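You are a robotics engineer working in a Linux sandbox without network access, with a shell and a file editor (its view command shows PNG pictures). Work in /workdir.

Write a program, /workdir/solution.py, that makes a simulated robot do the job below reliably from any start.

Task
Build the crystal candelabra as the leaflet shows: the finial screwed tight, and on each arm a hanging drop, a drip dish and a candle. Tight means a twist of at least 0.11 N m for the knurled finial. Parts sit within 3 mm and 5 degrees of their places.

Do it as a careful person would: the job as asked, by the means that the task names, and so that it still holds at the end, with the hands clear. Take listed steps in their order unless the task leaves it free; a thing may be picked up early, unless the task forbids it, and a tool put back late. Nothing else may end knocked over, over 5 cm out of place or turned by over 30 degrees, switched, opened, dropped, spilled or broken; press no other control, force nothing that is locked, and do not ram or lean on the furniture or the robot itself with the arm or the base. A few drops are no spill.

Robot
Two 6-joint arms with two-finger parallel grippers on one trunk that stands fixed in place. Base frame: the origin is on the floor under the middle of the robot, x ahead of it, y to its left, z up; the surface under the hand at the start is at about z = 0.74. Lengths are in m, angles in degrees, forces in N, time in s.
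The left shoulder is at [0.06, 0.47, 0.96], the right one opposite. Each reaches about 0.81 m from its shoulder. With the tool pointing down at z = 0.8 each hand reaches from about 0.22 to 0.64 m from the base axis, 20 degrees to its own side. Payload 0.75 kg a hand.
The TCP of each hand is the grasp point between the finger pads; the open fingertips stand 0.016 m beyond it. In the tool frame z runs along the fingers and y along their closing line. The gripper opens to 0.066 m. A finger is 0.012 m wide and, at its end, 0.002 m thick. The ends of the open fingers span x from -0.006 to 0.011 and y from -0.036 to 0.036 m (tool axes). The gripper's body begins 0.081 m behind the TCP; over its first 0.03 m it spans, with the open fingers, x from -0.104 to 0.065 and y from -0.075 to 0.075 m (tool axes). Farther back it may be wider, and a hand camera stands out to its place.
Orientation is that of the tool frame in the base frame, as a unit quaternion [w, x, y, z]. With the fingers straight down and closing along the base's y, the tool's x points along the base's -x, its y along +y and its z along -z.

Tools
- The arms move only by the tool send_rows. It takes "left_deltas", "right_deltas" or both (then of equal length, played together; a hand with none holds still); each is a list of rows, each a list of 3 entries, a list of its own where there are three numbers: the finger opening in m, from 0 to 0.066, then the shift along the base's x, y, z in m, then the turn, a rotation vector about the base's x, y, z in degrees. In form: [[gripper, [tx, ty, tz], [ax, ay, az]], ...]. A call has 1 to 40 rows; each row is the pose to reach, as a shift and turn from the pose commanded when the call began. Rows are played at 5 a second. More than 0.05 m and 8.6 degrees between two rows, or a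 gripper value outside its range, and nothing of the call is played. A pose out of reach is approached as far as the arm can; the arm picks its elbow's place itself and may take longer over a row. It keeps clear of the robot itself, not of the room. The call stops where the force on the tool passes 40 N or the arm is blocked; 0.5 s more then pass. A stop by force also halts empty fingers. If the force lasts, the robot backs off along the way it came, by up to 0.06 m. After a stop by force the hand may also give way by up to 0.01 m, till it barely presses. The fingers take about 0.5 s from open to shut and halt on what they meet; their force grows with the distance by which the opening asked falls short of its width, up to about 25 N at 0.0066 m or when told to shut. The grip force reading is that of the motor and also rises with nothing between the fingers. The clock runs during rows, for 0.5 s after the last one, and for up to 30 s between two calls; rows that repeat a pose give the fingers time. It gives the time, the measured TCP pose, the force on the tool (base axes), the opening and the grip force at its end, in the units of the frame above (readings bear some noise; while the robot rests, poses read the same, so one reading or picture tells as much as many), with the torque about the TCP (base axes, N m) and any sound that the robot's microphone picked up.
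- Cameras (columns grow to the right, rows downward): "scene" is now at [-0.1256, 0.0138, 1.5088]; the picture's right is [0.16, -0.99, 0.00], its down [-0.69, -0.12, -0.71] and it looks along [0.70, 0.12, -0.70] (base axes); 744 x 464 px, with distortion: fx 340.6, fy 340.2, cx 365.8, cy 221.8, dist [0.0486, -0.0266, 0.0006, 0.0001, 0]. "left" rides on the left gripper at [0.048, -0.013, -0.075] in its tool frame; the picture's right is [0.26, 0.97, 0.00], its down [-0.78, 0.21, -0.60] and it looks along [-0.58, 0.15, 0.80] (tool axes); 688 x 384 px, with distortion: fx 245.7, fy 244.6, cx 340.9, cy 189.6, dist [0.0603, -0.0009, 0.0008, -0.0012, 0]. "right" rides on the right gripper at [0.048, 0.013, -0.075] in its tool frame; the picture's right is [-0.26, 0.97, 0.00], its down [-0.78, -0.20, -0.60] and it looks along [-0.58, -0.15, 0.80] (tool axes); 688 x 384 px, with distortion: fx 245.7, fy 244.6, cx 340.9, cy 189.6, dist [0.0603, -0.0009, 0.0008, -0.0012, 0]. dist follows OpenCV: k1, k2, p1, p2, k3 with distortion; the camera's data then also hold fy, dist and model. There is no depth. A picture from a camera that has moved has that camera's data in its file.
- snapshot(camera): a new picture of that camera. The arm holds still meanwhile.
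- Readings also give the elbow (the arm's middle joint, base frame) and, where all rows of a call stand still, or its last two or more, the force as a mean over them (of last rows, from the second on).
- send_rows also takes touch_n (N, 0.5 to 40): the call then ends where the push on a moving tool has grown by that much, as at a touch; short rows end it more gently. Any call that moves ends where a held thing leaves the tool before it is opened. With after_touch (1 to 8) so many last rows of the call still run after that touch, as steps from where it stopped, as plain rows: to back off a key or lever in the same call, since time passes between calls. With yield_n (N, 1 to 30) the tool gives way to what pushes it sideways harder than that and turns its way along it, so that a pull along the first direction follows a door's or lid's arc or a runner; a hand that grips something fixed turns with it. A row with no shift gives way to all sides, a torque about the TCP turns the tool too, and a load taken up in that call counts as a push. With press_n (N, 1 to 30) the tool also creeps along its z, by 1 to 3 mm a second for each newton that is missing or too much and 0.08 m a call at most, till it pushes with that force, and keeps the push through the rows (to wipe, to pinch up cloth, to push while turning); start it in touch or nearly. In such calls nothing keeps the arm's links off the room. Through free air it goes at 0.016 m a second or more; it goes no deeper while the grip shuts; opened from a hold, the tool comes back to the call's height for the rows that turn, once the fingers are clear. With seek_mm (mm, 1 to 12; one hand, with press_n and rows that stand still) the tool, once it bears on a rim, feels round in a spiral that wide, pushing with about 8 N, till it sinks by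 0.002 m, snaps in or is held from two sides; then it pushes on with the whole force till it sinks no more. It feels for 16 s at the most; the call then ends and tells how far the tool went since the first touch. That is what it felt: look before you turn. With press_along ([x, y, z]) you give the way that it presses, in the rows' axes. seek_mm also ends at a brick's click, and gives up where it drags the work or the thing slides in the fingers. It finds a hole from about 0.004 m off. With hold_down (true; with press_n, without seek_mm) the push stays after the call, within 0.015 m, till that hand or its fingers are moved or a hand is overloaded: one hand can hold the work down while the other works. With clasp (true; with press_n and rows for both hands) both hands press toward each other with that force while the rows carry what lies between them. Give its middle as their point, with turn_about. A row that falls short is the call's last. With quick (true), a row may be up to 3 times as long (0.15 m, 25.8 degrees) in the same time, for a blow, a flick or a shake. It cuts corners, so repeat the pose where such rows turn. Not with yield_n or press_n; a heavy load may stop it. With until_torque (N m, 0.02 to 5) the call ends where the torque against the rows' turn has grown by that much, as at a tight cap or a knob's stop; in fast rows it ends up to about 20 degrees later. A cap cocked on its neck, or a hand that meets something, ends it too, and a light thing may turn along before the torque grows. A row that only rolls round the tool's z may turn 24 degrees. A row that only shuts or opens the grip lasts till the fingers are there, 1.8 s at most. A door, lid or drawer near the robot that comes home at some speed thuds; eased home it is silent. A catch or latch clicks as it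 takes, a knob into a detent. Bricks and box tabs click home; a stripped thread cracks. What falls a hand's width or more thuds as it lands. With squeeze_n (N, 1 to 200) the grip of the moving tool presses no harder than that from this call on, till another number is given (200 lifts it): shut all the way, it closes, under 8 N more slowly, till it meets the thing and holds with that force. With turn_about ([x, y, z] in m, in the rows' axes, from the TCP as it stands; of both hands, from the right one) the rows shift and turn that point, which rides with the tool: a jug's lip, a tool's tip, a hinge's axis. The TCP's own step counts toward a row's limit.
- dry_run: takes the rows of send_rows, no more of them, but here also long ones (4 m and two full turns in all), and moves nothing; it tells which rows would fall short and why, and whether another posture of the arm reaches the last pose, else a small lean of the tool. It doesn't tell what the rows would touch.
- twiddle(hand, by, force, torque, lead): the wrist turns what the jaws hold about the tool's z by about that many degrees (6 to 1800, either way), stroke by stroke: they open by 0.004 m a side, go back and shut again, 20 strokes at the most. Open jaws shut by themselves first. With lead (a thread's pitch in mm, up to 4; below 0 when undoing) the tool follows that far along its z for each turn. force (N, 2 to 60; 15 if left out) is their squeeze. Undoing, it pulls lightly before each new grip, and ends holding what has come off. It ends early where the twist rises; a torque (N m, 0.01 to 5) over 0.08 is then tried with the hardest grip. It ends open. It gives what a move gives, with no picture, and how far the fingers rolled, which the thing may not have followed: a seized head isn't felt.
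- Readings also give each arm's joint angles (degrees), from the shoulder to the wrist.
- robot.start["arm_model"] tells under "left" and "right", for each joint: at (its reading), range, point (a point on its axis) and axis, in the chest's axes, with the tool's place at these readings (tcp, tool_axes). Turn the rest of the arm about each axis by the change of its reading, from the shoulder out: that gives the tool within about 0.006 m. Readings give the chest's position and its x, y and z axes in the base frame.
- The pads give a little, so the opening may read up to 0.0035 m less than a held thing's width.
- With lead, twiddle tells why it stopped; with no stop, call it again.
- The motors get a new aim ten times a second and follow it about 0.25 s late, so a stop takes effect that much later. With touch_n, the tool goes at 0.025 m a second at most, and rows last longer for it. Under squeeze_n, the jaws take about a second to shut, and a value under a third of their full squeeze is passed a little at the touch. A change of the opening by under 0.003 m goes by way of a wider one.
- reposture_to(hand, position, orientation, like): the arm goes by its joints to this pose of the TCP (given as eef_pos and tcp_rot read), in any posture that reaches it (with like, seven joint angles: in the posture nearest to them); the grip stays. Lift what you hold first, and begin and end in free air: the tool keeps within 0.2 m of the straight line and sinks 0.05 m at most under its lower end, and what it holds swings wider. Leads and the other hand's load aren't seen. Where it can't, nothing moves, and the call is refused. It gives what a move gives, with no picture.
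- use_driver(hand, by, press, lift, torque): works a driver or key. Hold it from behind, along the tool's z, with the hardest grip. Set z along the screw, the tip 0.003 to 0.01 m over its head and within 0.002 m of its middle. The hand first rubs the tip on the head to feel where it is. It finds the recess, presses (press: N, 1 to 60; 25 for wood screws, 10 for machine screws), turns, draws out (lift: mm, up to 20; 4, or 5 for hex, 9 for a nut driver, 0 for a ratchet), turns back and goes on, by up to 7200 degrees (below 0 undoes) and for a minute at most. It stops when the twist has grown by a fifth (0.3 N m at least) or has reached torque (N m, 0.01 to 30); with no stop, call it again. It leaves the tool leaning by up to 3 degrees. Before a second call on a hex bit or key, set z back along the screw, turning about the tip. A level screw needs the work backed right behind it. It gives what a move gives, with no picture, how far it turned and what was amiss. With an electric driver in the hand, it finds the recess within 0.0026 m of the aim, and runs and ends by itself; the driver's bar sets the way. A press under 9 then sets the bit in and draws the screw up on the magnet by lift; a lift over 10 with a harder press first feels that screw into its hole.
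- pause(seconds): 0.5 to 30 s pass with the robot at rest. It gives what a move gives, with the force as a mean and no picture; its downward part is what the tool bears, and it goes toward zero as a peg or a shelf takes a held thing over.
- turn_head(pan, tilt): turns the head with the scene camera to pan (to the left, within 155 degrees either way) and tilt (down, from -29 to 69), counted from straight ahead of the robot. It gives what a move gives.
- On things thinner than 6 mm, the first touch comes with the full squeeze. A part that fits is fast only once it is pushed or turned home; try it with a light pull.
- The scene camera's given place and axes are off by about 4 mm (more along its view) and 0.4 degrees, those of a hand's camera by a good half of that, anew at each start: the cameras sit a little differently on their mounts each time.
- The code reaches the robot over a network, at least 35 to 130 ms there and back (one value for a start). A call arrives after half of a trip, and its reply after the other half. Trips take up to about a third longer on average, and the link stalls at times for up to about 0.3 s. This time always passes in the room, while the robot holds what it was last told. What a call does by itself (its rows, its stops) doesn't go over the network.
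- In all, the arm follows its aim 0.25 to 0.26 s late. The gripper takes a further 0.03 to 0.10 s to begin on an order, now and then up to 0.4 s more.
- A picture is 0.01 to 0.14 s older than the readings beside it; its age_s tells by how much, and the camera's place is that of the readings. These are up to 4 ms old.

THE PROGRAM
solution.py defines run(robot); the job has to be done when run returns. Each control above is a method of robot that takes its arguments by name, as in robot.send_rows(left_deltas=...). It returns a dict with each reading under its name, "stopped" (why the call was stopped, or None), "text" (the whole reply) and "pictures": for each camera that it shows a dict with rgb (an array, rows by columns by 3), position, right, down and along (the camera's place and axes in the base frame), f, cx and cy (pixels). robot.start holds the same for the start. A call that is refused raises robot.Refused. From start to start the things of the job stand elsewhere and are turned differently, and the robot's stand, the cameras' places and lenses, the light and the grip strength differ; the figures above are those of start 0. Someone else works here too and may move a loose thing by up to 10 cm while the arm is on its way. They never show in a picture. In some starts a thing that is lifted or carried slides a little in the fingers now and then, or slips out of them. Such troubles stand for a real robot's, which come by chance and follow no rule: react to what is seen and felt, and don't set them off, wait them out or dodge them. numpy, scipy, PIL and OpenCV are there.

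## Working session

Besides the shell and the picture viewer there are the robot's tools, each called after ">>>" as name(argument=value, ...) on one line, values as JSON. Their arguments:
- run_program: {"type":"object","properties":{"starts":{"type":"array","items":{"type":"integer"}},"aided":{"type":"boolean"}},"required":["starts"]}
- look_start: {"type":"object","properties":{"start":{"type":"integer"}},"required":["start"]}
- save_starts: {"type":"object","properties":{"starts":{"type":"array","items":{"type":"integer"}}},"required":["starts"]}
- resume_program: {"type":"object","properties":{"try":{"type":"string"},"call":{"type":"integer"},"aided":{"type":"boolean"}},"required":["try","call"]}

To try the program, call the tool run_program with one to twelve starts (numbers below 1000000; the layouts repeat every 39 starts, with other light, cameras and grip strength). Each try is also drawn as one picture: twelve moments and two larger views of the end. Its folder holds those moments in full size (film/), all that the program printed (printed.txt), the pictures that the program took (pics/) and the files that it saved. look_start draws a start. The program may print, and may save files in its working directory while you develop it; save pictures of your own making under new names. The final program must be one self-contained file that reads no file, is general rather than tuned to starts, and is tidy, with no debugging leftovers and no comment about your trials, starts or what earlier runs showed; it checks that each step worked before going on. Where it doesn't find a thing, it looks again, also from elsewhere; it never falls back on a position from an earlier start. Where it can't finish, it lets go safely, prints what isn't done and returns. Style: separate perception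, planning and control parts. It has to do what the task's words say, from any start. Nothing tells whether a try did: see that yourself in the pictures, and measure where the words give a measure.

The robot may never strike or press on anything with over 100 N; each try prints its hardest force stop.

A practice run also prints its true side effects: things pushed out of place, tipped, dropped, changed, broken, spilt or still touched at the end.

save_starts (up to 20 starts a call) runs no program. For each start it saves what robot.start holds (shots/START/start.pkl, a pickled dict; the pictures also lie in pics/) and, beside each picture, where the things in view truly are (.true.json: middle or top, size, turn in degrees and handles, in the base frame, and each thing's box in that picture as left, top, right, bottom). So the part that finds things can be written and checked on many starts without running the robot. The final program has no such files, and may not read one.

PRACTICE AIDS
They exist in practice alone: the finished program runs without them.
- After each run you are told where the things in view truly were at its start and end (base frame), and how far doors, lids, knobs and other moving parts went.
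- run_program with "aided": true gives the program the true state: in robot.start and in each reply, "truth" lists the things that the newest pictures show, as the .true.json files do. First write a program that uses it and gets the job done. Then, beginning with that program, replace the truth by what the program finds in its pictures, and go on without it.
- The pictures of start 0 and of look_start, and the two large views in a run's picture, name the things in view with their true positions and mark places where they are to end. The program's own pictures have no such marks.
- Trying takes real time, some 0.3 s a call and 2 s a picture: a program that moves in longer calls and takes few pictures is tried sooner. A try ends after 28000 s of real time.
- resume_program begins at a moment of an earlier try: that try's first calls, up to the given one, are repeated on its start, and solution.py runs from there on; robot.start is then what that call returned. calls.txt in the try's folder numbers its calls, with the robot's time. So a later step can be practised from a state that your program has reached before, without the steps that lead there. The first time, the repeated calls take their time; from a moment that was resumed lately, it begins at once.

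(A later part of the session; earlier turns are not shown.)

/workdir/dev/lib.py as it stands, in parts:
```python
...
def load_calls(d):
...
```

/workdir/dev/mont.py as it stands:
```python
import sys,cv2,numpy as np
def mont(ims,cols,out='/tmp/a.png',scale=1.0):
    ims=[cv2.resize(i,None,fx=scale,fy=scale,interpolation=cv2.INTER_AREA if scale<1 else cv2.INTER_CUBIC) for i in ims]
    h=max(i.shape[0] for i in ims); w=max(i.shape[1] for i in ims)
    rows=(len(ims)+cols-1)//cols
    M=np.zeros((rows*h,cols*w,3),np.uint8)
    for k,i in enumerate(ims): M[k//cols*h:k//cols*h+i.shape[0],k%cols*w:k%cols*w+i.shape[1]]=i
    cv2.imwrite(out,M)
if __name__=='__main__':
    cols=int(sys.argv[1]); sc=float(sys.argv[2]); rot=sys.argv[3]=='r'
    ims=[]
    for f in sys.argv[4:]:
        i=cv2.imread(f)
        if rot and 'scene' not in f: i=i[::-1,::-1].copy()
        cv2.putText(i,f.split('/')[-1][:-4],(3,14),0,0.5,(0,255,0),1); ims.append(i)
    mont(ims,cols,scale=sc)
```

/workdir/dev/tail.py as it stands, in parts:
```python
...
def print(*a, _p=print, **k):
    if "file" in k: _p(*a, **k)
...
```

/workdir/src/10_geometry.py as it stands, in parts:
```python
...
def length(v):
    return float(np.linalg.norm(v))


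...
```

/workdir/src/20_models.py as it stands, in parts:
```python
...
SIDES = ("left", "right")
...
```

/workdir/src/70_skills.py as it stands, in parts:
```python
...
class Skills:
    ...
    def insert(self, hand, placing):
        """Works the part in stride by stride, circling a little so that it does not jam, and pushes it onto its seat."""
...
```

```bash
cd /workdir; cat src/32_world.py; cat dev/replay.py
```

```text
# ======================================================================================================================
# Perception: one estimate of the arms' errors, the cameras' mounts and the places of all things
# ======================================================================================================================


def spread_of(shift, turn):
    """A 6 x 6 covariance from standard deviations in mm and degrees, each one value or three."""
    return np.diag(np.r_[np.broadcast_to(shift, 3) * MM, np.radians(np.broadcast_to(turn, 3))] ** 2)


def turned_spread(spread, turn):
    both = np.kron(np.eye(2), turn)
    return both @ spread @ both.T


def lever(offset):
    """Carries a small shift and turn to a point at that offset."""
    return np.block([[np.eye(3), -skew(offset)], [np.zeros((3, 3)), np.eye(3)]])


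@dataclass(eq=False)
class Body:
    """A thing or a camera, placed on its parent: another body, a limb, or the room if None."""
    kind: Kind
    local: np.ndarray
    parent: object = None
    slots: slice = None
    misses: int = 0  # pictures in a row that should have shown it there and did not
    sure: bool = False  # whether it is certain which way round it lies

    @property
    def frame(self):
        return self.local if self.parent is None else self.parent.frame @ self.local

    @property
    def middle(self):
        return apply(self.frame, self.kind.mesh.middle)

    @property
    def root(self):
        return self.parent.root if isinstance(self.parent, Body) else self.parent or self

    def correct(self, error):
        self.local = nudged(self.local, error)

    def motion(self, point, size):
        """How the estimate's errors shift and turn this body, taken at a point: a 6 x size matrix."""
        rows = np.zeros((6, size)) if self.parent is None else self.parent.motion(point, size)
        axes = np.eye(3) if self.parent is None else self.parent.frame[:3, :3]
        rows[:, self.slots] = lever(point - self.frame[:3, 3]) @ np.kron(np.eye(2), axes)
        return rows


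class Limb:
    """An arm as it truly stands: its readings, the joints' zero errors, its base's shift and a little play."""
    PLAY = spread_of(0.5, 0.15)
    SPREAD = block_diag(np.diag(np.radians([1.0, 0.4, 0.5, 3.2, 1.8, 1.5]) ** 2), 0.005 ** 2 * np.eye(3), PLAY)

    def __init__(self, side, joints, opening):
        self.side, self.joints, self.opening = side, joints, opening
        self.zeros, self.base, self.play, self.slots = np.zeros(6), np.zeros(3), np.zeros(6), None

    @property
    def frame(self):
        return nudged(self.linkage(self.joints)[0], self.play)

    def linkage(self, joints):
        tools, elbows = linkage(self.side, joints + self.zeros)
        return shifted(tools, self.base), elbows + self.base

    def joints_for(self, tools):
        """The readings at which the tool is truly at these frames, and their room to the limits."""
        joints = joints_for(self.side, pose(tools[..., :3, 3] - self.base - self.play[:3],
                                            rotation(-self.play[3:]) @ tools[..., :3, :3]))[0]
        bend = joints[..., 2] - STRETCHED
        return joints - self.zeros, np.min([joint_room(joints - self.zeros), bend, 0.6 * bend], axis=0)

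    def spheres(self, joints, opening):
        """The centres and radii of spheres over gripper and forearm, for an array of postures."""
        tools, elbows = self.linkage(joints)
        hand = hand_spheres(opening)
        centres = apply(tools, hand[:, :3])
        forearm = centres[..., -1:, :] + (elbows[..., None, :] - centres[..., -1:, :]) * np.linspace(0.13, 1, 7)[:, None]
        return np.concatenate([centres, forearm], axis=-2), np.r_[hand[:, 3], [0.04] * 7]

    def correct(self, error):
        self.zeros, self.base, self.play = self.zeros + np.degrees(error[:6]), self.base + error[6:9], self.play + error[9:]

    def motion(self, point, size):
        tools = self.linkage(self.joints + np.r_[np.zeros((1, 6)), 0.01 * np.eye(6)])[0]
        by_joint = np.array([difference(tool, tools[0]) for tool in tools[1:]]).T / np.radians(0.01)
        rows = np.zeros((6, size))
        rows[:, self.slots] = lever(point - tools[0, :3, 3]) @ np.c_[by_joint, np.eye(6)[:, :3], np.eye(6)]
        return rows


def finger_mesh(opening, margin=0.0):
    """Both fingers in the tool frame; with a margin, also their knuckles."""
    def section(z):
        x0, x1, y0, y1 = np.array(finger_section(z * MM)) / MM + np.array([-1, 1, -0.4, 1]) * margin
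        return [(x1, y1, z), (x0, y0 + 0.45 * (y1 - y0), z), (x0, y0, z), (x1, y0, z)]
    pieces = [skin([section(-55), section(14.2 + margin), np.mean(section(14.2 + margin), axis=0) + np.zeros((4, 3))], SHADE)]
    if margin:
        pieces.append(box((-20, 26), (4, 35), (-70, -35), SHADE))
    pieces = [(vertices + [0, opening / MM / 2, 0], faces, material) for vertices, faces, material in pieces]
    return Mesh(*pieces, *[(vertices * [1, -1, 1], faces[:, ::-1], material) for vertices, faces, material in pieces])


class World:
    """A Kalman filter over limbs, cameras and things, fed with model fits in pictures."""

    def __init__(self, postures):
        self.covariance = np.zeros((0, 0))
        self.nodes, self.bodies, self.cameras = [], [], {}
        self.limbs = {side: self.enrol(Limb(side, *postures[side]), Limb.SPREAD) for side in SIDES}

    def enrol(self, node, spread):
        node.slots = slice(len(self.covariance), len(self.covariance) + len(spread))
        self.covariance = block_diag(self.covariance, spread)
        self.nodes.append(node)
        return node

    def mount_camera(self, name, local):
        spread = spread_of(4.5, 0.45) if name == "scene" else spread_of(2.0, 0.25)
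        self.cameras[name] = self.enrol(Body(None, local, self.limbs.get(name)), spread)

    def add(self, kind, frame, spread):
        self.bodies.append(self.enrol(Body(kind, frame), spread))
        return self.bodies[-1]

    def remove(self, body):
        for child in [other for other in self.bodies if other.parent is body]:
            self.attach(child, None)
        self.bodies.remove(body)

    def held_by(self, limb):
        return next((body for body in self.bodies if body.parent is limb), None)

    def all(self, *kinds):
        return [body for body in self.bodies if body.kind in kinds]

    def missing(self, kind):
        return kind.count - len(self.all(kind))

    def crowded(self, kind, frame):
        """Whether a part at this frame would be inside another part or the table."""
        points = apply(frame, kind.core)
        return points[:, 2].min() < TABLE - 0.005 or any(
            (body.kind.distance(apply(inverse(body.frame), points)) < 0.002).mean() > 0.15 for body in self.all(STAND, *PARTS))

    def floor(self, points):
        """The height of table or board under each point."""
        on_board = [(np.abs(apply(inverse(board.frame), points)[..., :2]) < BOARD_HALF).all(-1)
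                    for board in self.all(ARM_BOARD, CANDLE_BOARD)]
        return np.where(np.any(on_board, axis=0), BOARD_TOP, TABLE)

    def on_the_table(self, points):
        """Whether points are surely over the table: within the reach of both boards, front to back and side to side."""
        corners = [apply(board.frame, board.kind.mesh.vertices)[:, :2] for board in self.all(ARM_BOARD, CANDLE_BOARD)]
        low, high = np.array([each.min(0) for each in corners]), np.array([each.max(0) for each in corners])
        return ((points[..., :2] > (low[:, 0].max(), low[:, 1].min())) & (points[..., :2] < (high[:, 0].min(), high[:, 1].max()))).all(-1)

    def near_the_work(self, points):
        corners = np.concatenate([apply(body.frame, body.kind.mesh.vertices) for body in self.all(STAND, ARM_BOARD, CANDLE_BOARD)])
        return ((points > corners.min(0) - 0.24) & (points < corners.max(0) + 0.24)).all(-1)

    def relative_motion(self, node, reference, point):
        size = len(self.covariance)
        return node.motion(point, size) - (0 if reference is None else reference.motion(point, size))

    def fuse(self, rows, information, pull, floor):
        shared = self.covariance @ rows.T
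        gain = shared @ np.linalg.inv(np.eye(len(rows)) + information @ (rows @ shared + floor))
        error = gain @ pull
        self.covariance -= gain @ information @ shared.T
        self.covariance = (self.covariance + self.covariance.T) / 2
        for node in self.nodes:
            node.correct(error[node.slots])

    def loosen(self, body, spread):
        """The body may have moved on its parent by that much, in the room's axes and about its middle."""
        axes = np.eye(3) if body.parent is None else body.parent.frame[:3, :3]
        carry = lever(body.frame[:3, 3] - body.middle)
        self.covariance[body.slots, body.slots] += turned_spread(carry @ spread @ carry.T, axes.T)

    @staticmethod
    def play(body, pivot, spread):
        """The spread of a movement of the body, given at a pivot frame and in its axes, as loosen takes it."""
        carry = lever(body.middle - pivot[:3, 3])
        return carry @ turned_spread(spread, pivot[:3, :3]) @ carry.T

    def grip(self, limb, body, grasp):
        """The shutting fingers have drawn the gripped stretch into their middle plane, and now carry the body."""
        self.attach(body, limb)
        self.loosen(body, self.play(body, limb.frame @ pose(PAD), spread_of([0.6, 2.5, 0.6], [3, 1.5, 2.5])))
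        spot, closing = apply(body.frame @ grasp.frame, PAD), limb.frame[:3, 1]
        axis = body.frame[:3, :3] @ grasp.axis
        rows = block_diag(closing, np.cross(axis, closing)) @ self.relative_motion(body, limb, spot)
        information = np.diag([0.0004 ** -2, 0.02 ** -2])
        self.fuse(rows, information, information @ [closing @ (limb.frame[:3, 3] - spot), -closing @ axis], 0)

    def place(self, body, local, spread, pivot=np.zeros(3)):
        """Forgets what was known of the body's place on its parent: it is now here, within a spread about a point of it."""
        body.local, carry = local, lever(-pivot)
        self.covariance[body.slots] = self.covariance[:, body.slots] = 0
        self.covariance[body.slots, body.slots] = turned_spread(carry @ spread @ carry.T, local[:3, :3])

    def attach(self, body, parent):
        """From now on the body moves with this parent."""
        frame, base = body.frame, np.eye(4) if parent is None else parent.frame
        change = np.eye(len(self.covariance))
        change[body.slots] = np.kron(np.eye(2), base[:3, :3].T) @ self.relative_motion(body, parent, frame[:3, 3])
        self.covariance = change @ self.covariance @ change.T
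        body.parent, body.local = parent, inverse(base) @ frame

    def set_postures(self, postures):
        """New readings; what was known of an arm's play fades with the way that it has gone."""
        for side, (joints, opening) in postures.items():
            limb = self.limbs[side]
            kept = np.exp(-np.abs(joints - limb.joints).max() / 30)
            play = slice(limb.slots.stop - 6, limb.slots.stop)
            self.covariance[play] *= kept
            self.covariance[:, play] *= kept
            self.covariance[play, play] += (1 - kept ** 2) * Limb.PLAY
            limb.joints, limb.opening, limb.play = joints, opening, kept * limb.play

    def postures(self):
        return {side: (limb.joints, limb.opening) for side, limb in self.limbs.items()}

    def view(self, picture, without=()):
        """The picture with the camera and the things where they are now believed to have been."""
        camera = self.cameras[picture.camera]
        solids = [(body, body.kind.mesh, body.frame) for body in self.bodies if body not in without]
        balls, frame = [], camera.local
        for side, (joints, opening) in picture.postures.items():
            limb = self.limbs[side]
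            tool = limb.frame if np.array_equal(joints, limb.joints) else limb.linkage(joints)[0]
            if camera.parent is limb:
                frame = tool @ camera.local
                solids.append((limb, finger_mesh(opening, 1.2), tool))
            else:
                balls.append(np.c_[limb.spheres(joints, opening)])
        return View(picture, frame, solids, np.concatenate(balls))

    def measure(self, view, body, slack):
        """Fits a body that may have moved by the slack, and learns from the fit if it is sound."""
        camera, radius = self.cameras[view.picture.camera], body.kind.mesh.radius
        view.frame, view.to_camera = camera.frame, inverse(camera.frame)
        sight = body.middle - view.frame[:3, 3]
        floor = turned_spread(spread_of(length(sight) * np.array([0.8, 0.8, 1.5 + 0.25 / radius]), 0.012 / radius),
                              aligning(Z, sight))
        rows = self.relative_motion(body, camera, body.middle)
        spread = rows @ self.covariance @ rows.T + 4 * floor
        fit = fit_model(body.kind, body.frame, spread + slack, [view], body)
        if fit is not None and fit.sound:
            if fit.step @ fit.information @ np.linalg.solve(np.eye(6) + spread @ fit.information, fit.step) > 12:
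                self.loosen(body, slack)
            self.fuse(rows, fit.information, fit.pull, floor + np.diag((0.03 * fit.step) ** 2))
            view.screens[body] = view.facets(body.kind.mesh, body.frame)
        return fit

    def observe(self, picture, slacks={}):
        """Learns from a fresh picture: from the things that show most first, and from those with a slack last."""
        view = self.view(picture)
        shown = {body: len(view.outline(body.kind.mesh, body.frame, body, 1)) for body in self.bodies if body in view.screens
                 and (picture.camera == "scene" or length(body.middle - view.frame[:3, 3]) - body.kind.mesh.radius < 0.36)}
        for body in sorted(shown, key=lambda body: (body in slacks, -shown[body])):
            fit = self.measure(view, body, slacks.get(body, np.zeros((6, 6))))
            if not (fit and fit.sound) and body in slacks:
                fit = self.measure(view, body, 12 * slacks[body])
            if fit and fit.sound:
                body.misses = 0
                picture.made_out.add(body)
            elif fit and fit.amiss:
                body.misses += 1
        return picture

    def observe_fingers(self, picture):
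        """The fingers' outline tells where the camera sits on its hand."""
        camera = self.cameras[picture.camera]
        fingers = Kind("fingers", finger_mesh(camera.parent.opening), round=False)
        knuckles = [(None, Mesh(box((-20, 26), (-80, 80), (-70, -33), SHADE)), camera.parent.frame)]
        rows = self.relative_motion(camera.parent, camera, apply(camera.parent.frame, fingers.mesh.middle))
        floor = spread_of(0.4, 0.2)
        fit = fit_model(fingers, camera.parent.frame, rows @ self.covariance @ rows.T + floor,
                        [View(picture, camera.frame, knuckles)], fingers)
        if fit is not None and fit.support > 0.35:
            self.fuse(rows, fit.information, fit.pull, floor)
        return fit
"""python dev/replay.py RUN FROM(checkpoint or 0) TO [picture call numbers] : replays recorded replies offline"""
import sys,os; sys.path.insert(0,'/workdir/dev')
OFFLINE=True
from lib import load_calls,call_picture,mont,NAMES
import glob
for _f in sorted(glob.glob('/workdir/src/[0-9]*.py'))+['/workdir/dev/tail.py']: exec(compile(open(_f).read(),_f,'exec'))
class Done(BaseException): pass
class Fake:
    class Refused(Exception): pass
    def __init__(s,d,count,stop):
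        s.C=load_calls(d); s.base=s.C[0][1].get('count',0); s.start=s.C[0][2]; s.count=count; s.stop=stop; s.last=s.start; s.truth={}
    def __getattr__(s,n):
        def f(**k):
            while True:
                s.count+=1
                if s.count>s.stop or s.count-s.base>=len(s.C): raise Done()
                name,args,o=s.C[s.count-s.base]
                if name==n: break
                if name=='snapshot': s.count-=1; return s.last
                if n=='snapshot': s.last=o; s.job.skills.world.set_postures({x:posture_reading(o,x) for x in SIDES})
            if n=='snapshot':
                c=args['camera']; o=dict(o); o['pictures']={k['camera']:call_picture(None,0,c,o['pictures'][c])}
            else: s.last=o
            return o
        return f
def overlay(view,bodies,scale=2):
    im=cv2.resize(view.picture.rgb[...,::-1],None,fx=scale,fy=scale,interpolation=cv2.INTER_CUBIC)
    for b in bodies:
        if view.may_show(b.kind.mesh,b.frame):
            for u in view.outline(b.kind.mesh,b.frame,b,300).pixels: cv2.circle(im,tuple(int(a) for a in ((u+0.5)*scale-0.5)*4),int(2*scale),(0,0,255) if b.misses else (0,160,0),-1,cv2.LINE_AA,2)
    im=im[::-1,::-1].copy() if view.picture.camera!='scene' else im
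    cv2.putText(im,str(REC.count),(5,40),0,1.4,(255,0,0),3); return im
IMS=[]; WANT=[]
def HOOK(w,p):
    if REC.count in WANT or WANT==[0]: IMS.append(overlay(w.view(p),w.bodies))
def load(d,name):
    global REC
    REC=Fake(d,int(str(name).lstrip('s')),10**6)
    REC.job=_U(open(f'/workdir/runs/{d}/ck/{name}.pkl','rb')).load(); return REC.job
def replay(d,start,stop,x=None):
    global REC
    REC=Fake(d,start,stop)
    try:
        if x:
            exec(open(f'/workdir/dev/{x}.py').read().replace('REC = Rec(robot)','pass').replace('job = Job(REC);','job = REC.job = Job(REC);'),globals()); run(REC); return REC.job
        if start: REC.job=job=_U(open(f'/workdir/runs/{d}/ck/{start}.pkl','rb')).load()
        else: REC.job=job=Job(REC); job.skills.hunt([job.skills.wake()])
        steps(job)
    except Done: pass
    return REC.job
if __name__=='__main__':
    WANT=[int(a) for a in sys.argv[4:]]
    job=replay(sys.argv[1],int(sys.argv[2]),int(sys.argv[3]))
    if IMS: mont(IMS[-12:],1 if len(IMS)<2 else 2 if len(IMS)<7 else 3,scale=1 if len(IMS)<2 else 0.6 if len(IMS)<7 else 0.42)
```

```bash
cd /workdir; export OMP_NUM_THREADS=1 OPENBLAS_NUM_THREADS=1; awk -F'[][]' '$2>=259 && $2<=286' runs/023_start9/log.txt | cut -c1-190; cat dev/tr.py
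```

```text
[259]   look left stan10:78(1.3,0) AB9:100 arm11:75 colu20:100(1.8,0) arm19:80(0.3,0)
[259] checkpoint
[259] > put left <left c0.3 w28 h0.0 lean30 tool30 at[0.364, 0.224, 0.915]> cpu64
[260]   witness 200 dist 0.17 way 72 own 118
[262]   look left stan10:98 CB8:80(1.2,0) colu20:93(1.8,0) arm19:81(0.1,0)
[263]   look right arm11:73(2.0,0) stan10:86 arm18:73(2.3,0) AB9:47 colu20:95 fini24:92(1.1,0) CB8:65 arm19:91(0.6,1)
[263]   WATCH arm19  offset [-0.7, -0.6, 32.6] depth -12.8 tilt [0.1, 0.0, -0.1]
[264]   slide err [0.5, 0.1, 0.9] 0.3deg F [2.7, -1.7, -2.3]
[265]   look left stan10:95 CB8:88 colu20:98(1.2,0) AB9:100 arm19:81(0.3,0)
[266]   look right arm11:73 stan10:81 arm18:77(2.4,0) AB9:53 colu20:94 fini24:94 CB8:70 arm19:91(0.1,1)
[266]   WATCH arm19  offset [-0.2, -0.8, 24.8] depth -5.0 tilt [-0.2, 0.1, 0.1]
[267]   press err [-1.1, -1.4, -1.8] 1.6deg F [-12.1, 5.3, -2.0]
[268]   look left stan10:89 CB8:83(1.1,0) colu20:99(1.7,0) AB9:100 arm19:82(0.4,1)
[269]   look right arm11:71 stan10:83 colu20:92 arm18:68(2.1,0) !AB9:40/c100/s0/n42 fini24:92 CB8:80 arm19:80(1.5,4)
[269]   WATCH arm19  offset [-0.1, 3.6, 17.0] depth 2.8 tilt [3.1, -0.6, -0.7]
[270]   slide err [-0.4, 0.7, -1.2] 0.3deg F [-2.2, 1.1, -4.5]
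[271]   slide err [0.8, 0.6, -0.8] 0.2deg F [8.3, -4.3, -1.1]
[272]   look left stan10:92 CB8:86 colu20:97(1.1,0) AB9:100 arm19:82(0.4,4)
[273]   look right arm11:74 stan10:84 arm18:77(2.4,0) AB9:51 colu20:93 fini24:94(1.0,0) CB8:80 arm19:92(0.3,1)
[273]   WATCH arm19  offset [1.6, -4.3, 22.2] depth -2.4 tilt [-3.9, -1.0, 0.8]
[274]   slide err [0.3, 0.6, 1.4] 0.2deg F [-0.2, 0.5, -2.2]
[275]   press err [-1.6, -1.6, -1.9] 1.7deg F [-13.3, 3.9, -2.0]
[276]   look left stan10:89 CB8:91 colu20:100(1.7,0) AB9:100 arm19:81(0.3,1)
[277]   look right arm11:71 stan10:81 arm18:63(1.5,0) colu20:98 AB9:52 fini24:88 CB8:70 arm19:89(2.1,7)
[277]   WATCH arm19  offset [-0.4, 4.4, 17.2] depth 2.6 tilt [6.3, -0.3, -0.9]
[278]   slide err [0.1, -0.8, -0.7] 0.3deg F [5.6, -2.7, -1.4]
[279]   slide err [-0.0, -0.1, -1.7] 0.4deg F [3.9, -1.4, -2.2]
[280]   look left stan10:90 CB8:76 colu20:85(2.1,0) AB9:100 arm19:79(1.2,6)
[281]   look right arm11:72 stan10:85 arm18:72(2.4,0) colu20:98 AB9:54 fini24:96 CB8:79 arm19:88(0.8,1)
[281]   WATCH arm19  offset [1.4, -4.5, 21.7] depth -1.9 tilt [-6.0, -1.1, 1.1]
[282]   slide err [-0.4, -0.6, 0.6] 0.2deg F [-3.4, 2.4, -2.7]
[283]   press err [-1.5, -2.5, -2.7] 1.7deg F [-12.0, 3.5, -1.7]
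[284]   look left stan10:92 CB8:91 colu20:100(1.4,0) AB9:100 arm19:79(0.8,0)
[285]   look right arm11:74 stan10:82 AB9:57 arm18:71(1.7,0) colu20:98 fini24:94(1.3,0) CB8:70 arm19:88(1.6,7)
[285]   WATCH arm19  offset [-0.3, 4.6, 15.7] depth 4.1 tilt [7.5, -0.7, -0.6]
[286]   slide err [-1.1, -0.2, -1.1] 0.3deg F [7.9, -5.9, -1.0]
"""python dev/tr.py RUN FROM TO side name1 name2..: truth of things (nearest to the hand) + readings per call"""
import sys; sys.path.insert(0,'/workdir/dev')
from lib import *
d,a,b,side=sys.argv[1],int(sys.argv[2]),int(sys.argv[3]),sys.argv[4]
C=load_calls(d); base=C[0][1].get('count',0); p=None
for i in range(a,b+1):
    n,k,o=C[i-base]
    if isinstance(o,str): print(i,n,o); continue
    s=f'{i} {n[:4]}'
    if n!='snapshot':
        p=np.array(o[side+'_eef_pos']); q=posture_reading(o,side)[0]
        s+=f" r{len(k.get(side+'_deltas',[]))} {(p*1e3).round(1).tolist()} q{q.round().astype(int).tolist()} F{np.round(o[side+'_wrist_force']).astype(int).tolist()} o{o[side+'_opening']*1e3:.1f}"
    for w in sys.argv[5:]:
        T=[t for t in o.get('truth') or [] if w in t['name']]
        if T and p is not None:
            t=min(T,key=lambda t:length(t['centre']-p)); s+=f" {w[:4]}{(np.array(t['centre'])*1e3).round().astype(int).tolist()}y{t['yaw']:.0f}t{t['tilt']:.0f}"
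    print(s.replace(', ',','))
```

```bash
cd /workdir; export OMP_NUM_THREADS=1 OPENBLAS_NUM_THREADS=1; python dev/replay.py 023_start9 259 282 273 276 277 281 | grep -c WATCH; sed -n 150,302p src/30_pictures.py
```

```text
6
        shares = spokes[:, [1, 2, 0], 0] * spokes[:, [2, 0, 1], 1] - spokes[:, [1, 2, 0], 1] * spokes[:, [2, 0, 1], 0]
        shares /= shares.sum(1, keepdims=True) + 1e-12
        covered = np.zeros(len(pixels), bool)
        covered[i[(shares > 0).all(1) & ((shares / facets[j, :, 2]).sum(1) > 1 / (depths[i] - 0.0008))]] = True
        return covered | screened(np.zeros(3), self.picture.rays(pixels) * depths[:, None], self.balls)

    def outline(self, mesh, place, key=None, most=260):
        """Evenly spaced points on the model's visible edges."""
        local = self.to_camera @ place
        facing = mesh.normals @ inverse(local)[:3, 3] > mesh.offsets
        first, second = facing[mesh.beside].T
        vertices = apply(local, mesh.vertices)
        edges = np.flatnonzero(((first != second) | (first & mesh.sharp)) & (vertices[mesh.edges, 2] > 0.03).any(1))
        ends = vertices[mesh.edges[edges]]
        behind = np.maximum(0.03 - ends[..., 2:], 0) / np.maximum(np.abs(ends[:, ::-1, 2:] - ends[..., 2:]), 1e-9)
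        ends = ends + behind * (ends[:, ::-1] - ends)
        runs = np.diff(self.picture.project(ends), axis=1)[:, 0]
        marks = np.r_[0, np.cumsum(np.linalg.norm(runs, axis=1))]
        at = np.arange(1, marks[-1], np.clip(marks[-1] / most, 2, 8))
        k = np.searchsorted(marks, at) - 1
        share = (at - marks[k]) / (marks[k + 1] - marks[k])
        weights = np.c_[1 - share, share] / ends[k, :, 2]
        points = (ends[k] * weights[..., None]).sum(1) / weights.sum(1, keepdims=True)
        pixels, normals = self.picture.project(points), unit(runs[k])[:, ::-1] * [1, -1]
        faces = np.where(first[edges], *mesh.beside[edges].T)[k]
        inward = self.picture.project(0.98 * points + 0.02 * vertices[mesh.faces[faces]].mean(1)) - pixels
        normals *= np.where((inward * normals).sum(1) > 0, -1, 1)[:, None]
        line = Outline(apply(inverse(local), points), pixels, normals, (first != second)[edges][k], mesh.material[faces])
        shown = self.picture.shows(pixels)
        line, depths = line[shown], points[shown, 2]
        if not len(line):
            return line
        beside = line.pixels + 0.3 * line.normals * line.rim[:, None]
        return line[~self.hidden(beside, depths, self.facets(mesh, place)[0], key)]

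    def flow(self, points, pivot):
        """How the pixels of points move with a small shift and a small turn about the pivot: (n, 2, 6)."""
        seen = apply(self.to_camera, points)
        rows = self.frame[:3, :2].T - (seen[:, :2] / seen[:, 2:])[..., None] * self.frame[:3, 2]
        rows = rows * (self.picture.focal / seen[:, 2:])[..., None]
        return np.concatenate([rows, np.cross((points - pivot)[:, None], rows)], axis=-1)

    def edges_near(self, line, reach):
        """For each outline point: how far along its normal the likeliest edge lies, and how clear that edge is."""
        steps = np.arange(-reach - 2, reach + 2.01, 0.5)
        places = line.pixels[:, None] + line.normals[:, None] * steps[:, None]
        sideways = 1.2 * line.normals[:, None, ::-1] * [1, -1]
        colours = sum(sample(self.picture.lab, places + k * sideways) for k in (-1, 0, 1)) / 3
        contrast = np.linalg.norm(colours[:, 6:-2] - colours[:, 2:-6], axis=-1)
        merit = np.minimum(contrast, 16) / 16
        for material in set(line.material) & set(self.picture.cues):
            mine = line.material == material
            cue = sample(self.picture.cues[material], places[mine])
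            inner, outer = np.maximum(cue[:, :-8], cue[:, 2:-6]), cue[:, 8:]
            merit[mine] *= 0.3 + 0.7 * inner + np.maximum(inner - outer, 0) * line.rim[mine, None]
        steps = steps[4:-4]
        merit[:, 1:-1] *= (contrast[:, 1:-1] >= contrast[:, 2:]) & (contrast[:, 1:-1] > contrast[:, :-2])
        k = 1 + (merit * np.exp(-(steps / reach) ** 2))[:, 1:-1].argmax(1)
        rows = np.arange(len(line))
        before, peak, after = (contrast[rows, k + d] for d in (-1, 0, 1))
        offsets = steps[k] + np.clip(0.25 * (before - after) / np.minimum(before - 2 * peak + after, -1e-6), -0.5, 0.5)
        return offsets, ramp(peak, 2, 8) * ramp(merit[rows, k], 0.05, 0.45) * np.where(line.material == GLASS, 0.3, 1)

    def likeness(self, line, pixels):
        """How well the outline matches the picture when its points lie at other pixels; one value for each set."""
        nx, ny = line.normals.T
        score = np.einsum("kni,ni->k", sample(self.picture.slope_map(None), pixels), np.c_[nx * nx - ny * ny, 2 * nx * ny])
        for material in set(line.material[line.rim]) & set(self.picture.cues):
            mine = line.rim & (line.material == material)
            score -= np.einsum("kni,ni->k", sample(self.picture.slope_map(material), pixels[:, mine]), line.normals[mine])
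        return score


def best_sample(score, mean, root, rounds=6, count=500):
    """Cross-entropy search for the best vector near mean; root scales unit noise, and far-off vectors cost a little."""
    random = np.random.default_rng(0)
    centre, spread = np.zeros(root.shape[1]), np.eye(root.shape[1]) * 1.3
    for _ in range(rounds):
        noise = centre + random.normal(size=(count, len(centre))) @ spread.T
        best = noise[np.argsort(0.004 * (noise ** 2).sum(1) - score(mean + noise @ root.T))[:count // 20]]
        centre, spread = best[:count // 60].mean(0), np.linalg.cholesky(0.8 * np.cov(best.T) + 0.12 * spread @ spread.T)
    return mean + root @ centre


@dataclass
class Fit:
    frame: np.ndarray
    step: np.ndarray  # the shift of the model's middle, and the turn about it, from the first guess
    information: np.ndarray
    pull: np.ndarray  # the information vector that belongs to it
    surprise: float  # the step's squared size in units of the spread
    points: int  # visible outline points
    support: float  # their share that lies on an edge in the picture
    colour: float  # their share that has the right colour on its inner side
    doubt: float  # how many pixels wide the search was

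    @property
    def sound(self):
        return (self.support > 0.45 and self.colour > 0.55 - 0.3 * ramp(self.support, 0.68, 0.85)
                and self.surprise < 30 and self.points * self.support > min(4 * self.doubt, 40))

    @property
    def amiss(self):
        """Whether the picture speaks against the thing being there."""
        agreement = self.support * max(self.colour, ramp(self.support, 0.65, 0.9))
        return self.points > 25 and agreement < 0.3 or self.points > 80 and self.support < 0.45


def fit_model(kind, guess, spread, views, key=None):
    """Moves a model from the guess, within the spread (a 6 x 6 covariance), onto the edges in the views."""
    mesh, middle = kind.mesh, apply(guess, kind.mesh.middle)
    moved = lambda step: shifted(turned_about(guess, rotation(step[3:]), middle), step[:3])
    lines = [(view, view.outline(mesh, guess, key)) for view in views if view.may_show(mesh, guess)]
    lines = [(view, line) for view, line in lines if len(line) >= 8]
    if not lines:
        return None
    flows = [view.flow(apply(guess, line.points), middle) for view, line in lines]
    doubt = max(np.sqrt(np.einsum("nai,ij,naj->n", flow, spread, flow).mean()) for flow in flows)
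    step, prior = np.zeros(6), np.linalg.inv(spread)
    if doubt > 3:
        def score(steps):
            return sum(view.likeness(line, line.pixels + (steps @ flow.reshape(-1, 6).T).reshape(len(steps), -1, 2))
                       for (view, line), flow in zip(lines, flows)) / sum(len(line) for _, line in lines)
        step = best_sample(score, step, np.linalg.cholesky(spread))
    for turn, reach in enumerate((6, 4, 3, 2.5, 2, 2) if doubt > 1.5 else (3.5, 2.5, 2)):
        frame = moved(step)
        if turn in (0, 2) and doubt > 1.5:
            lines = [(view, view.outline(mesh, frame, key)) for view, _ in lines]
            lines = [(view, line) for view, line in lines if len(line)]
        information, slope, hits, colours = np.zeros((6, 6)), np.zeros(6), [], []
        for view, line in lines:
            points = apply(frame, line.points)
            line.pixels = view.pixels(points)
            coarse = np.clip(0.095 / np.median(apply(view.to_camera, points)[:, 2]), 1, 2)  # near edges show the model's faults
            offsets, clear = view.edges_near(line, reach * coarse)
            rows = np.einsum("na,nai->ni", line.normals, view.flow(points, middle + step[:3]))
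            weights = clear / (1 + (offsets / (0.45 * reach * coarse)) ** 2) ** 2 * min(1.0, 150 / len(line)) / coarse ** 2
            information += rows.T @ (rows * weights[:, None])
            slope += rows.T @ (weights * offsets)
            hits.append(((np.abs(offsets) < 1.2 * coarse) & (clear > 0.25))[line.material != GLASS])
            for material in set(line.material) & {BRASS, PINK}:
                inner = (line.pixels - 1.5 * line.normals)[None, line.material == material]
                colours.append(sample(view.picture.cues[material], inner)[0] > 0.3)
        if kind.round:
            spinless = np.eye(6) - np.outer(*[np.r_[0, 0, 0, frame[:3, 2]]] * 2)
            information, slope = spinless @ information @ spinless, spinless @ slope
        pull = slope + information @ step
        step = np.linalg.solve(information + prior, pull)
    hits = np.concatenate(hits or [[]])
    if len(hits) < 8:
        return None
    return Fit(moved(step), step, information, pull, step @ prior @ step, len(hits), hits.mean(),
               np.concatenate(colours).mean() if colours else 1.0, doubt)
```

View /tmp/a.png

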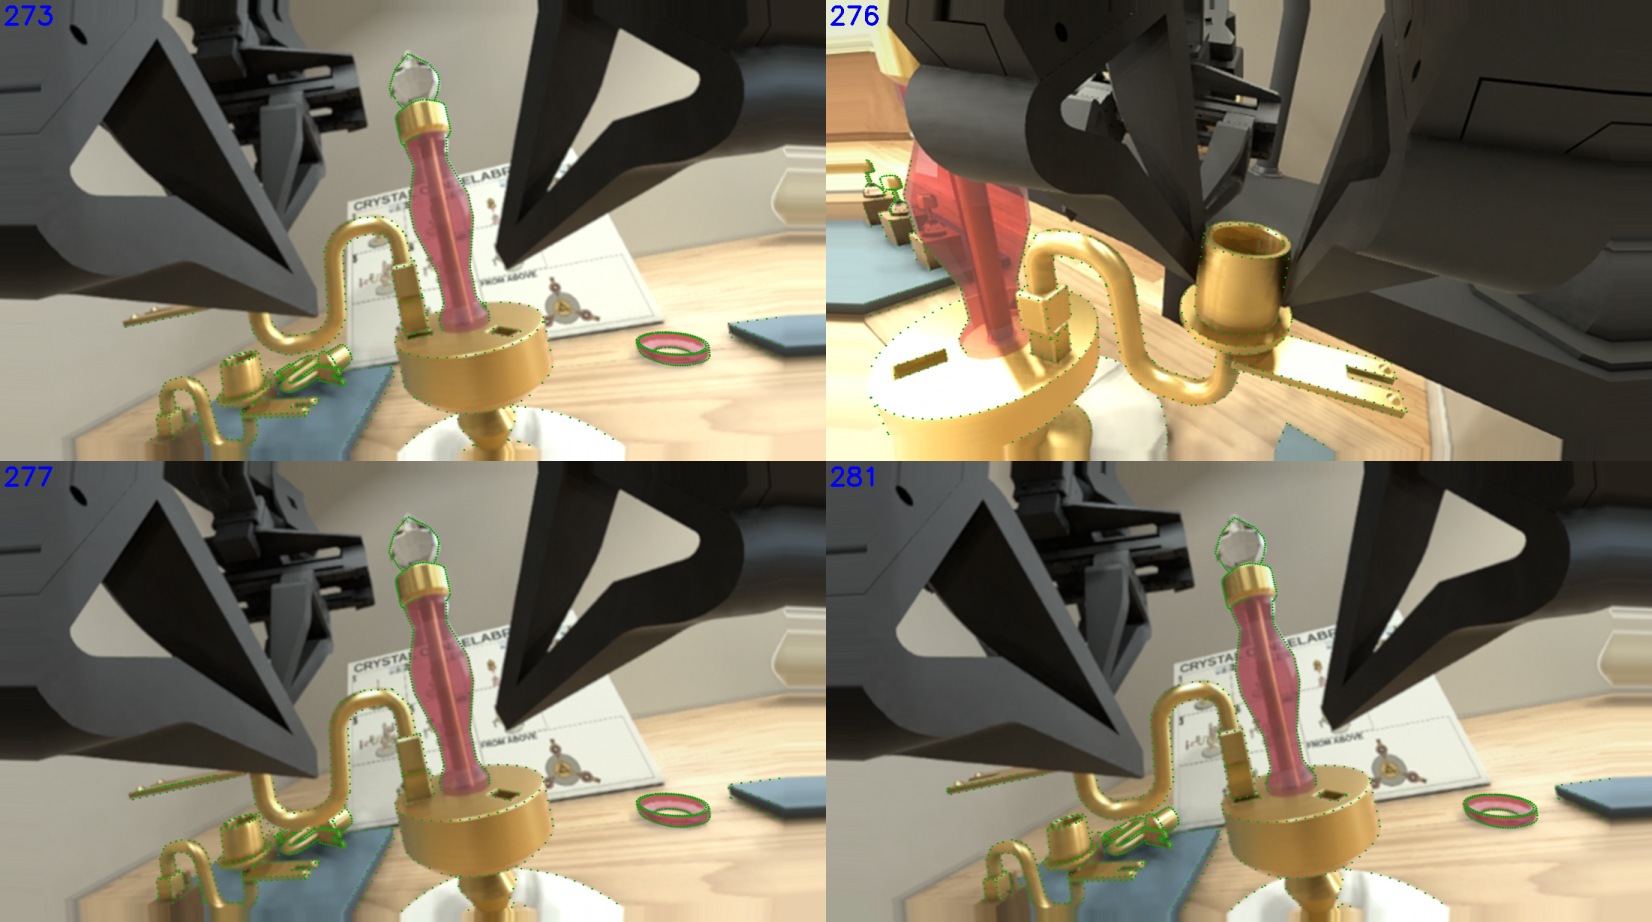

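```bash
cd /workdir; export OMP_NUM_THREADS=1 OPENBLAS_NUM_THREADS=1
grep -E "^\[[0-9]+\] (>|SETBACK|  seated|  found|  recons)" runs/023_start9/log.txt | awk -F'[][]' '$2>=455' | grep -v "close_in\|insert\|inspect" | cut -c1-150 | head -90
```

```text
[462] > put left <left c0.4 w18 h0.0 lean62 tool63 at[0.354, 0.27, 0.84]> cpu111
[501] SETBACK the drop does not find its opening
[503] > put left <left c0.9 w18 h0.0 lean61 tool63 at[0.354, 0.27, 0.839]> cpu124
[544] SETBACK the drop does not find its opening
[546] > put left <left c1.4 w18 h0.0 lean61 tool63 at[0.355, 0.269, 0.839]> cpu132
[588] SETBACK the drop does not find its opening
[590] > put left <left c1.9 w18 h0.0 lean61 tool63 at[0.354, 0.269, 0.839]> cpu141
[631] SETBACK the drop does not find its opening
[633] > put left <left c2.4 w18 h0.0 lean62 tool63 at[0.354, 0.269, 0.839]> cpu151
[677] > hang left drop13 cpu160
[680] > leave left drop13 cpu160
[685]   seated? drop13 [-0.4, -0.6, -0.9] lean 0.3 misses 0 True
[685] > find_stand_again stan10 cpu161
[691] > take ['drop14']  cpu165
[700] > put right <right c4.1 w15 h0.0 lean59 tool59 at[0.534, 0.073, 0.889]> cpu166
[715] > hang right drop14 cpu172
[718] > leave right drop14 cpu172
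[723]   seated? drop14 [-0.4, 0.4, -0.8] lean 0.1 misses 0 True
[723] > examine dish21 cpu173
[731]   reconsider dish21 True ['w1.47 m0.61 tilt1', 'w1.46 m0.61 tilt1', 'w1.45 m0.61 tilt1', 'w0.76 m0.52 tilt177', 'w0.71 m0.51 tilt177']
[731] > examine dish22 cpu175
[738]   reconsider dish22 True ['w1.64 m0.63 tilt0', 'w1.55 m0.62 tilt1', 'w1.55 m0.62 tilt0', 'w1.08 m0.57 tilt180', 'w1.08 m0.57 tilt180']
[738] > examine dish23 cpu178
[745]   reconsider dish23 True ['w1.59 m0.62 tilt1', 'w1.59 m0.62 tilt1', 'w1.57 m0.62 tilt1', 'w1.21 m0.59 tilt179', 'w1.18 m0.59 tilt179']
[745] > take ['dish21', 'dish22', 'dish23']  cpu181
[756] > put right <right c0.2 w54 h0.0 lean16 tool17 at[0.313, 0.046, 0.909]> cpu183
[772] > leave right dish23 cpu187
[777]   seated? dish23 [-0.3, -0.4, -0.0] lean 0.7 misses 0 True
[777] > take ['dish21', 'dish22']  cpu188
[788] > put left <left c0.3 w54 h0.0 lean45 tool47 at[0.363, 0.229, 0.908]> cpu190
[801] > leave left dish22 cpu193
[806]   seated? dish22 [-0.5, -0.1, 0.1] lean 0.1 misses 0 True
[806] > take ['dish21']  cpu194
[817] > put right <right c1.2 w54 h0.0 lean45 tool44 at[0.494, 0.092, 0.91]> cpu196
[831] > leave right dish21 cpu199
[836]   seated? dish21 [-0.6, -0.1, -0.4] lean 1.7 misses 0 True
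[836] > take ['cand15', 'cand16', 'cand17']  cpu200
[847] > put right <right c0.4 w20 h0.0 lean29 tool30 at[0.312, 0.042, 0.962]> cpu203
[865] > leave right cand15 cpu207
[870]   seated? cand15 [-0.1, 0.6, -1.1] lean 0.6 misses 0 True
[870] > take ['cand16', 'cand17']  cpu208
[882] > put right <right c1.6 w20 h0.0 lean60 tool60 at[0.495, 0.088, 0.957]> cpu210
[906] > leave right cand16 cpu214
[911]   seated? cand16 [0.6, 0.1, -1.5] lean 0.1 misses 0 True
[911] > take ['cand17']  cpu214
[922] > pass_on right <left c1.6 w19 h0.0 lean15 tool43 at[0.342, -0.079, 1.051]>  cpu216
[938] > put left <left c0.4 w19 h0.0 lean15 tool14 at[0.359, 0.224, 0.997]> cpu218
[955] > leave left cand17 cpu227
[960]   seated? cand17 [-0.5, -1.0, -1.2] lean 0.6 misses 0 True
[974]   seated? colu20 [0.3, 0.5, -0.9] lean 0.1 misses 0 True
[974]   seated? fini24 [0.2, -0.2, -1.2] lean 0.8 misses 0 True
[974]   seated? arm11 [0.4, -0.2, 0.0] lean 0.2 misses 0 True
[974]   seated? arm18 [0.2, -0.1, 0.2] lean 0.3 misses 0 True
[974]   seated? arm19 [0.5, 0.0, 0.1] lean 0.3 misses 0 True
[974]   seated? drop14 [-0.6, 0.1, -1.3] lean 0.7 misses 0 True
[974]   seated? drop13 [0.1, -0.7, -1.1] lean 0.4 misses 0 True
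[974]   seated? drop12 [3.8, -1.7, -0.2] lean 2.2 misses 0 False
[974]   seated? dish21 [-0.3, -0.7, -0.4] lean 1.3 misses 1 True
[974]   seated? dish22 [-0.8, -0.3, -0.0] lean 2.3 misses 0 True
[974]   seated? dish23 [-0.4, -0.5, -0.2] lean 0.9 misses 0 True
[974]   seated? cand16 [0.7, 0.4, -1.5] lean 0.2 misses 0 True
[974]   seated? cand17 [-0.7, -0.5, -1.4] lean 0.2 misses 0 True
[974]   seated? cand15 [-0.2, 0.1, -2.1] lean 0.1 misses 0 True
[974] > confirm drop13 cpu234
[978]   seated? drop13 [0.1, -0.7, -1.1] lean 0.4 misses 0 True
[978] > confirm drop12 cpu236
[986]   seated? drop12 [3.7, -0.5, -1.4] lean 1.3 misses 0 False
[986] > mend drop12  cpu240
[1000] > hang right drop12 cpu243
[1003] > leave right drop12 cpu244
[1008]   seated? drop12 [0.2, -0.1, -0.4] lean 1.1 misses 0 True
```

```bash
cd /workdir; export OMP_NUM_THREADS=1 OPENBLAS_NUM_THREADS=1; cat > /tmp/lt.py <<'E'
import sys; sys.path.insert(0,'/workdir/dev')
from lib import *
C=load_calls(sys.argv[1])
for i in map(int,sys.argv[3:]):
    o=C[i][2]
    print(i,C[i][0],[(t['name'],t['centre'],t['tilt']) for t in o.get('truth') or [] if sys.argv[2] in t['name']])
E
python /tmp/lt.py 023_start9 drop 0 1006 1007 1008 -1; cat runs/023_start9/printed.txt; ls runs/023_start9/film
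```

```text
0 start [('crystal drop', [0.325, -0.166, 0.794], 1), ('crystal drop', [0.326, -0.246, 0.794], 1), ('crystal drop', [0.326, -0.326, 0.794], 1)]
1006 send_rows [('crystal drop', [0.287, 0.016, 0.846], 2), ('crystal drop', [0.311, 0.339, 0.763], 90), ('crystal drop', [0.538, 0.082, 0.846], 2)]
1007 snapshot [('crystal drop', [0.287, 0.016, 0.846], 2), ('crystal drop', [0.311, 0.339, 0.763], 90), ('crystal drop', [0.538, 0.082, 0.846], 2)]
1008 snapshot [('crystal drop', [0.287, 0.016, 0.846], 2), ('crystal drop', [0.311, 0.339, 0.763], 90), ('crystal drop', [0.538, 0.082, 0.846], 2)]
-1 snapshot [('crystal drop', [0.287, 0.016, 0.846], 2), ('crystal drop', [0.311, 0.339, 0.763], 90), ('crystal drop', [0.538, 0.082, 0.846], 2)]
ok
00_0s.png
01_61s.png
02_139s.png
03_252s.png
04_401s.png
05_628s.png
06_922s.png
07_1140s.png
08_1416s.png
09_1713s.png
10_2120s.png
11_2363s.png
```

View /workdir/runs/023_start9/film.png

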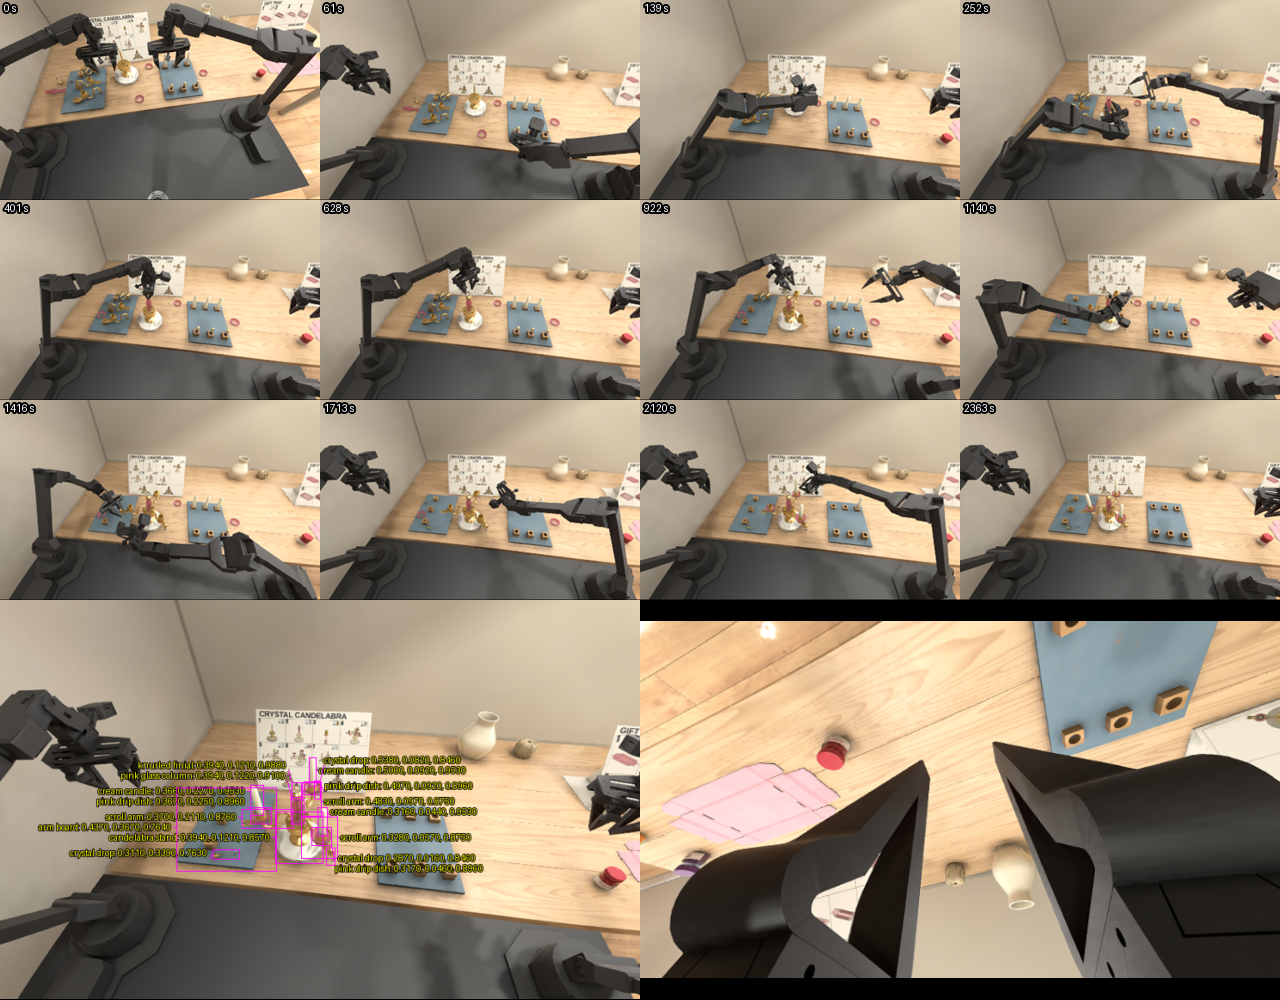

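```bash
cd /workdir; export OMP_NUM_THREADS=1 OPENBLAS_NUM_THREADS=1; cat > dev/moves.py <<'E'
"""python dev/moves.py RUN name [min mm]: calls at which a thing of that name shows at a new place (not near a hand)"""
import sys; sys.path.insert(0,'/workdir/dev')
from lib import *
C=load_calls(sys.argv[1]); base=C[0][1].get('count',0); seen=[]; lim=float(sys.argv[3]) if len(sys.argv)>3 else 2.5; hands=None
for i,(n,k,o) in enumerate(C):
    if not isinstance(o,dict): continue
    if 'left_eef_pos' in o: hands=[(np.array(o[s+'_eef_pos']),o[s+'_opening'],o[s+'_grasp_force']) for s in SIDES]
    for t in o.get('truth') or []:
        if sys.argv[2] in t['name'] and 'board' not in t['name']:
            c=np.array(t['centre'])
            if any(length(c-p)<0.09 and f>5 for p,w,f in hands): continue
            if not any(length(c-s)<lim/1e3 for s in seen): seen.append(c); print(i+base,n,t['name'],t['centre'],t['tilt'])
E
python dev/moves.py 023_start9 drop; awk -F'[][]' '$2>=958 && $2<=980' runs/023_start9/log.txt | grep -v seated | cut -c1-230
```

```text
0 start crystal drop [0.325, -0.166, 0.794] 1
0 start crystal drop [0.326, -0.246, 0.794] 1
0 start crystal drop [0.326, -0.326, 0.794] 1
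430 send_rows crystal drop [0.287, 0.017, 0.847] 2
682 send_rows crystal drop [0.356, 0.266, 0.847] 2
689 send_rows crystal drop [0.284, 0.014, 0.847] 3
689 send_rows crystal drop [0.311, 0.339, 0.763] 90
720 send_rows crystal drop [0.538, 0.083, 0.846] 2
[958]   slide err [0.3, -0.4, -3.3] 0.4deg F [-4.1, 4.0, -5.0]
[959]   look left AB9:100 dish22:55(1.6,0) arm18:94 arm19:88 stan10:86 dish23:73(3.4,0) cand15:97 dish21:74(2.0,0) arm11:85 !drop13:13/c83/s1/n30 drop14:100(1.0,0) colu20:100 drop12:91(1.9,0) cand17:92(1.2,3)
[960]   look right AB9:64 arm18:82 dish22:82(1.6,0) !drop13:23/c34/s1/n35 cand17:58(2.3,2)
[960] checkpoint
[960] > inspect     arm11 drop14 dish21 cand16 cpu228
[963]   look left CB8:82(1.7,0) AB9:69 stan10:100 dish21:73(2.0,1) arm11:93 cand16:96
[966]   look left arm18:92(1.2,0) AB9:83 stan10:75 CB8:85(1.2,0) dish22:64(3.4,0) cand17:97(4.4,1) !drop13:17/c63/s0/n30 cand15:100 colu20:96(2.9,0) arm19:70 dish23:66(4.6,0) arm11:83 dish21:65(1.2,0) cand16:95(2.0,1) drop14:67(1.
[966] > inspect     arm18 drop13 dish22 cand17 cpu232
[968]   look left AB9:88 stan10:100 dish22:61 arm18:86 cand17:98(1.6,1)
[970]   look left AB9:96 arm19:92 stan10:81 arm11:84 dish23:63(2.4,0) cand15:100(1.7,0) dish21:96(2.1,0) cand16:89 colu20:100 arm18:94 dish22:69(2.2,4) cand17:84(2.2,1) !drop13:49/c85/s10/n39 !drop13:45/c100/s3/n38
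[970] > inspect     arm19 drop12 dish23 cand15 cpu233
[972]   look left CB8:84(1.2,0) stan10:81 AB9:93 fini24:94(2.6,0) colu20:98(1.0,0) arm18:86 cand16:65(1.1,0) dish21:95 cand17:100 arm19:87 dish23:71(2.2,1) cand15:89(2.9,0) drop12:94(4.3,1)
[974]   look left arm18:89 AB9:85(1.9,0) stan10:84 dish22:75(1.8,1) arm11:71 cand17:100 fini24:100(6.9,0) colu20:100 drop13:81(2.6,0) !dish21:62/c44/s0/n45 cand16:94 arm19:74 dish23:65(1.5,2) cand15:86(3.0,1) drop12:68(1.7,3)
[974] checkpoint
[974] > confirm drop13 cpu234
[974] > inspect     drop13 cpu234
[976]   look left AB9:97 arm18:79 dish22:79 cand17:94 stan10:59 arm11:90 colu20:87 fini24:75(2.7,0) dish21:93 !drop13:43/c80/s9/n44 !drop13:39/c100/s3/n44
[978]   look left arm18:82 arm11:84 AB9:100 dish22:61(2.9,0) cand17:88 stan10:83 colu20:95(1.0,0) fini24:93(6.3,0) arm19:93 dish21:95(1.5,1) cand16:91 dish23:84(4.2,0) !drop13:48/c82/s5/n33 !drop13:70/c100/s3/n40
[978] checkpoint
[978] > confirm drop12 cpu236
[978] > inspect     drop12 cpu236
[980]   look left CB8:88(1.9,0) arm19:80 dish23:79(1.1,0) cand15:91(1.6,0) arm11:81 stan10:76 AB9:47 dish21:89(1.2,0) cand16:52(2.5,0) colu20:91 fini24:86(5.5,0) drop12:97(2.8,0)
```

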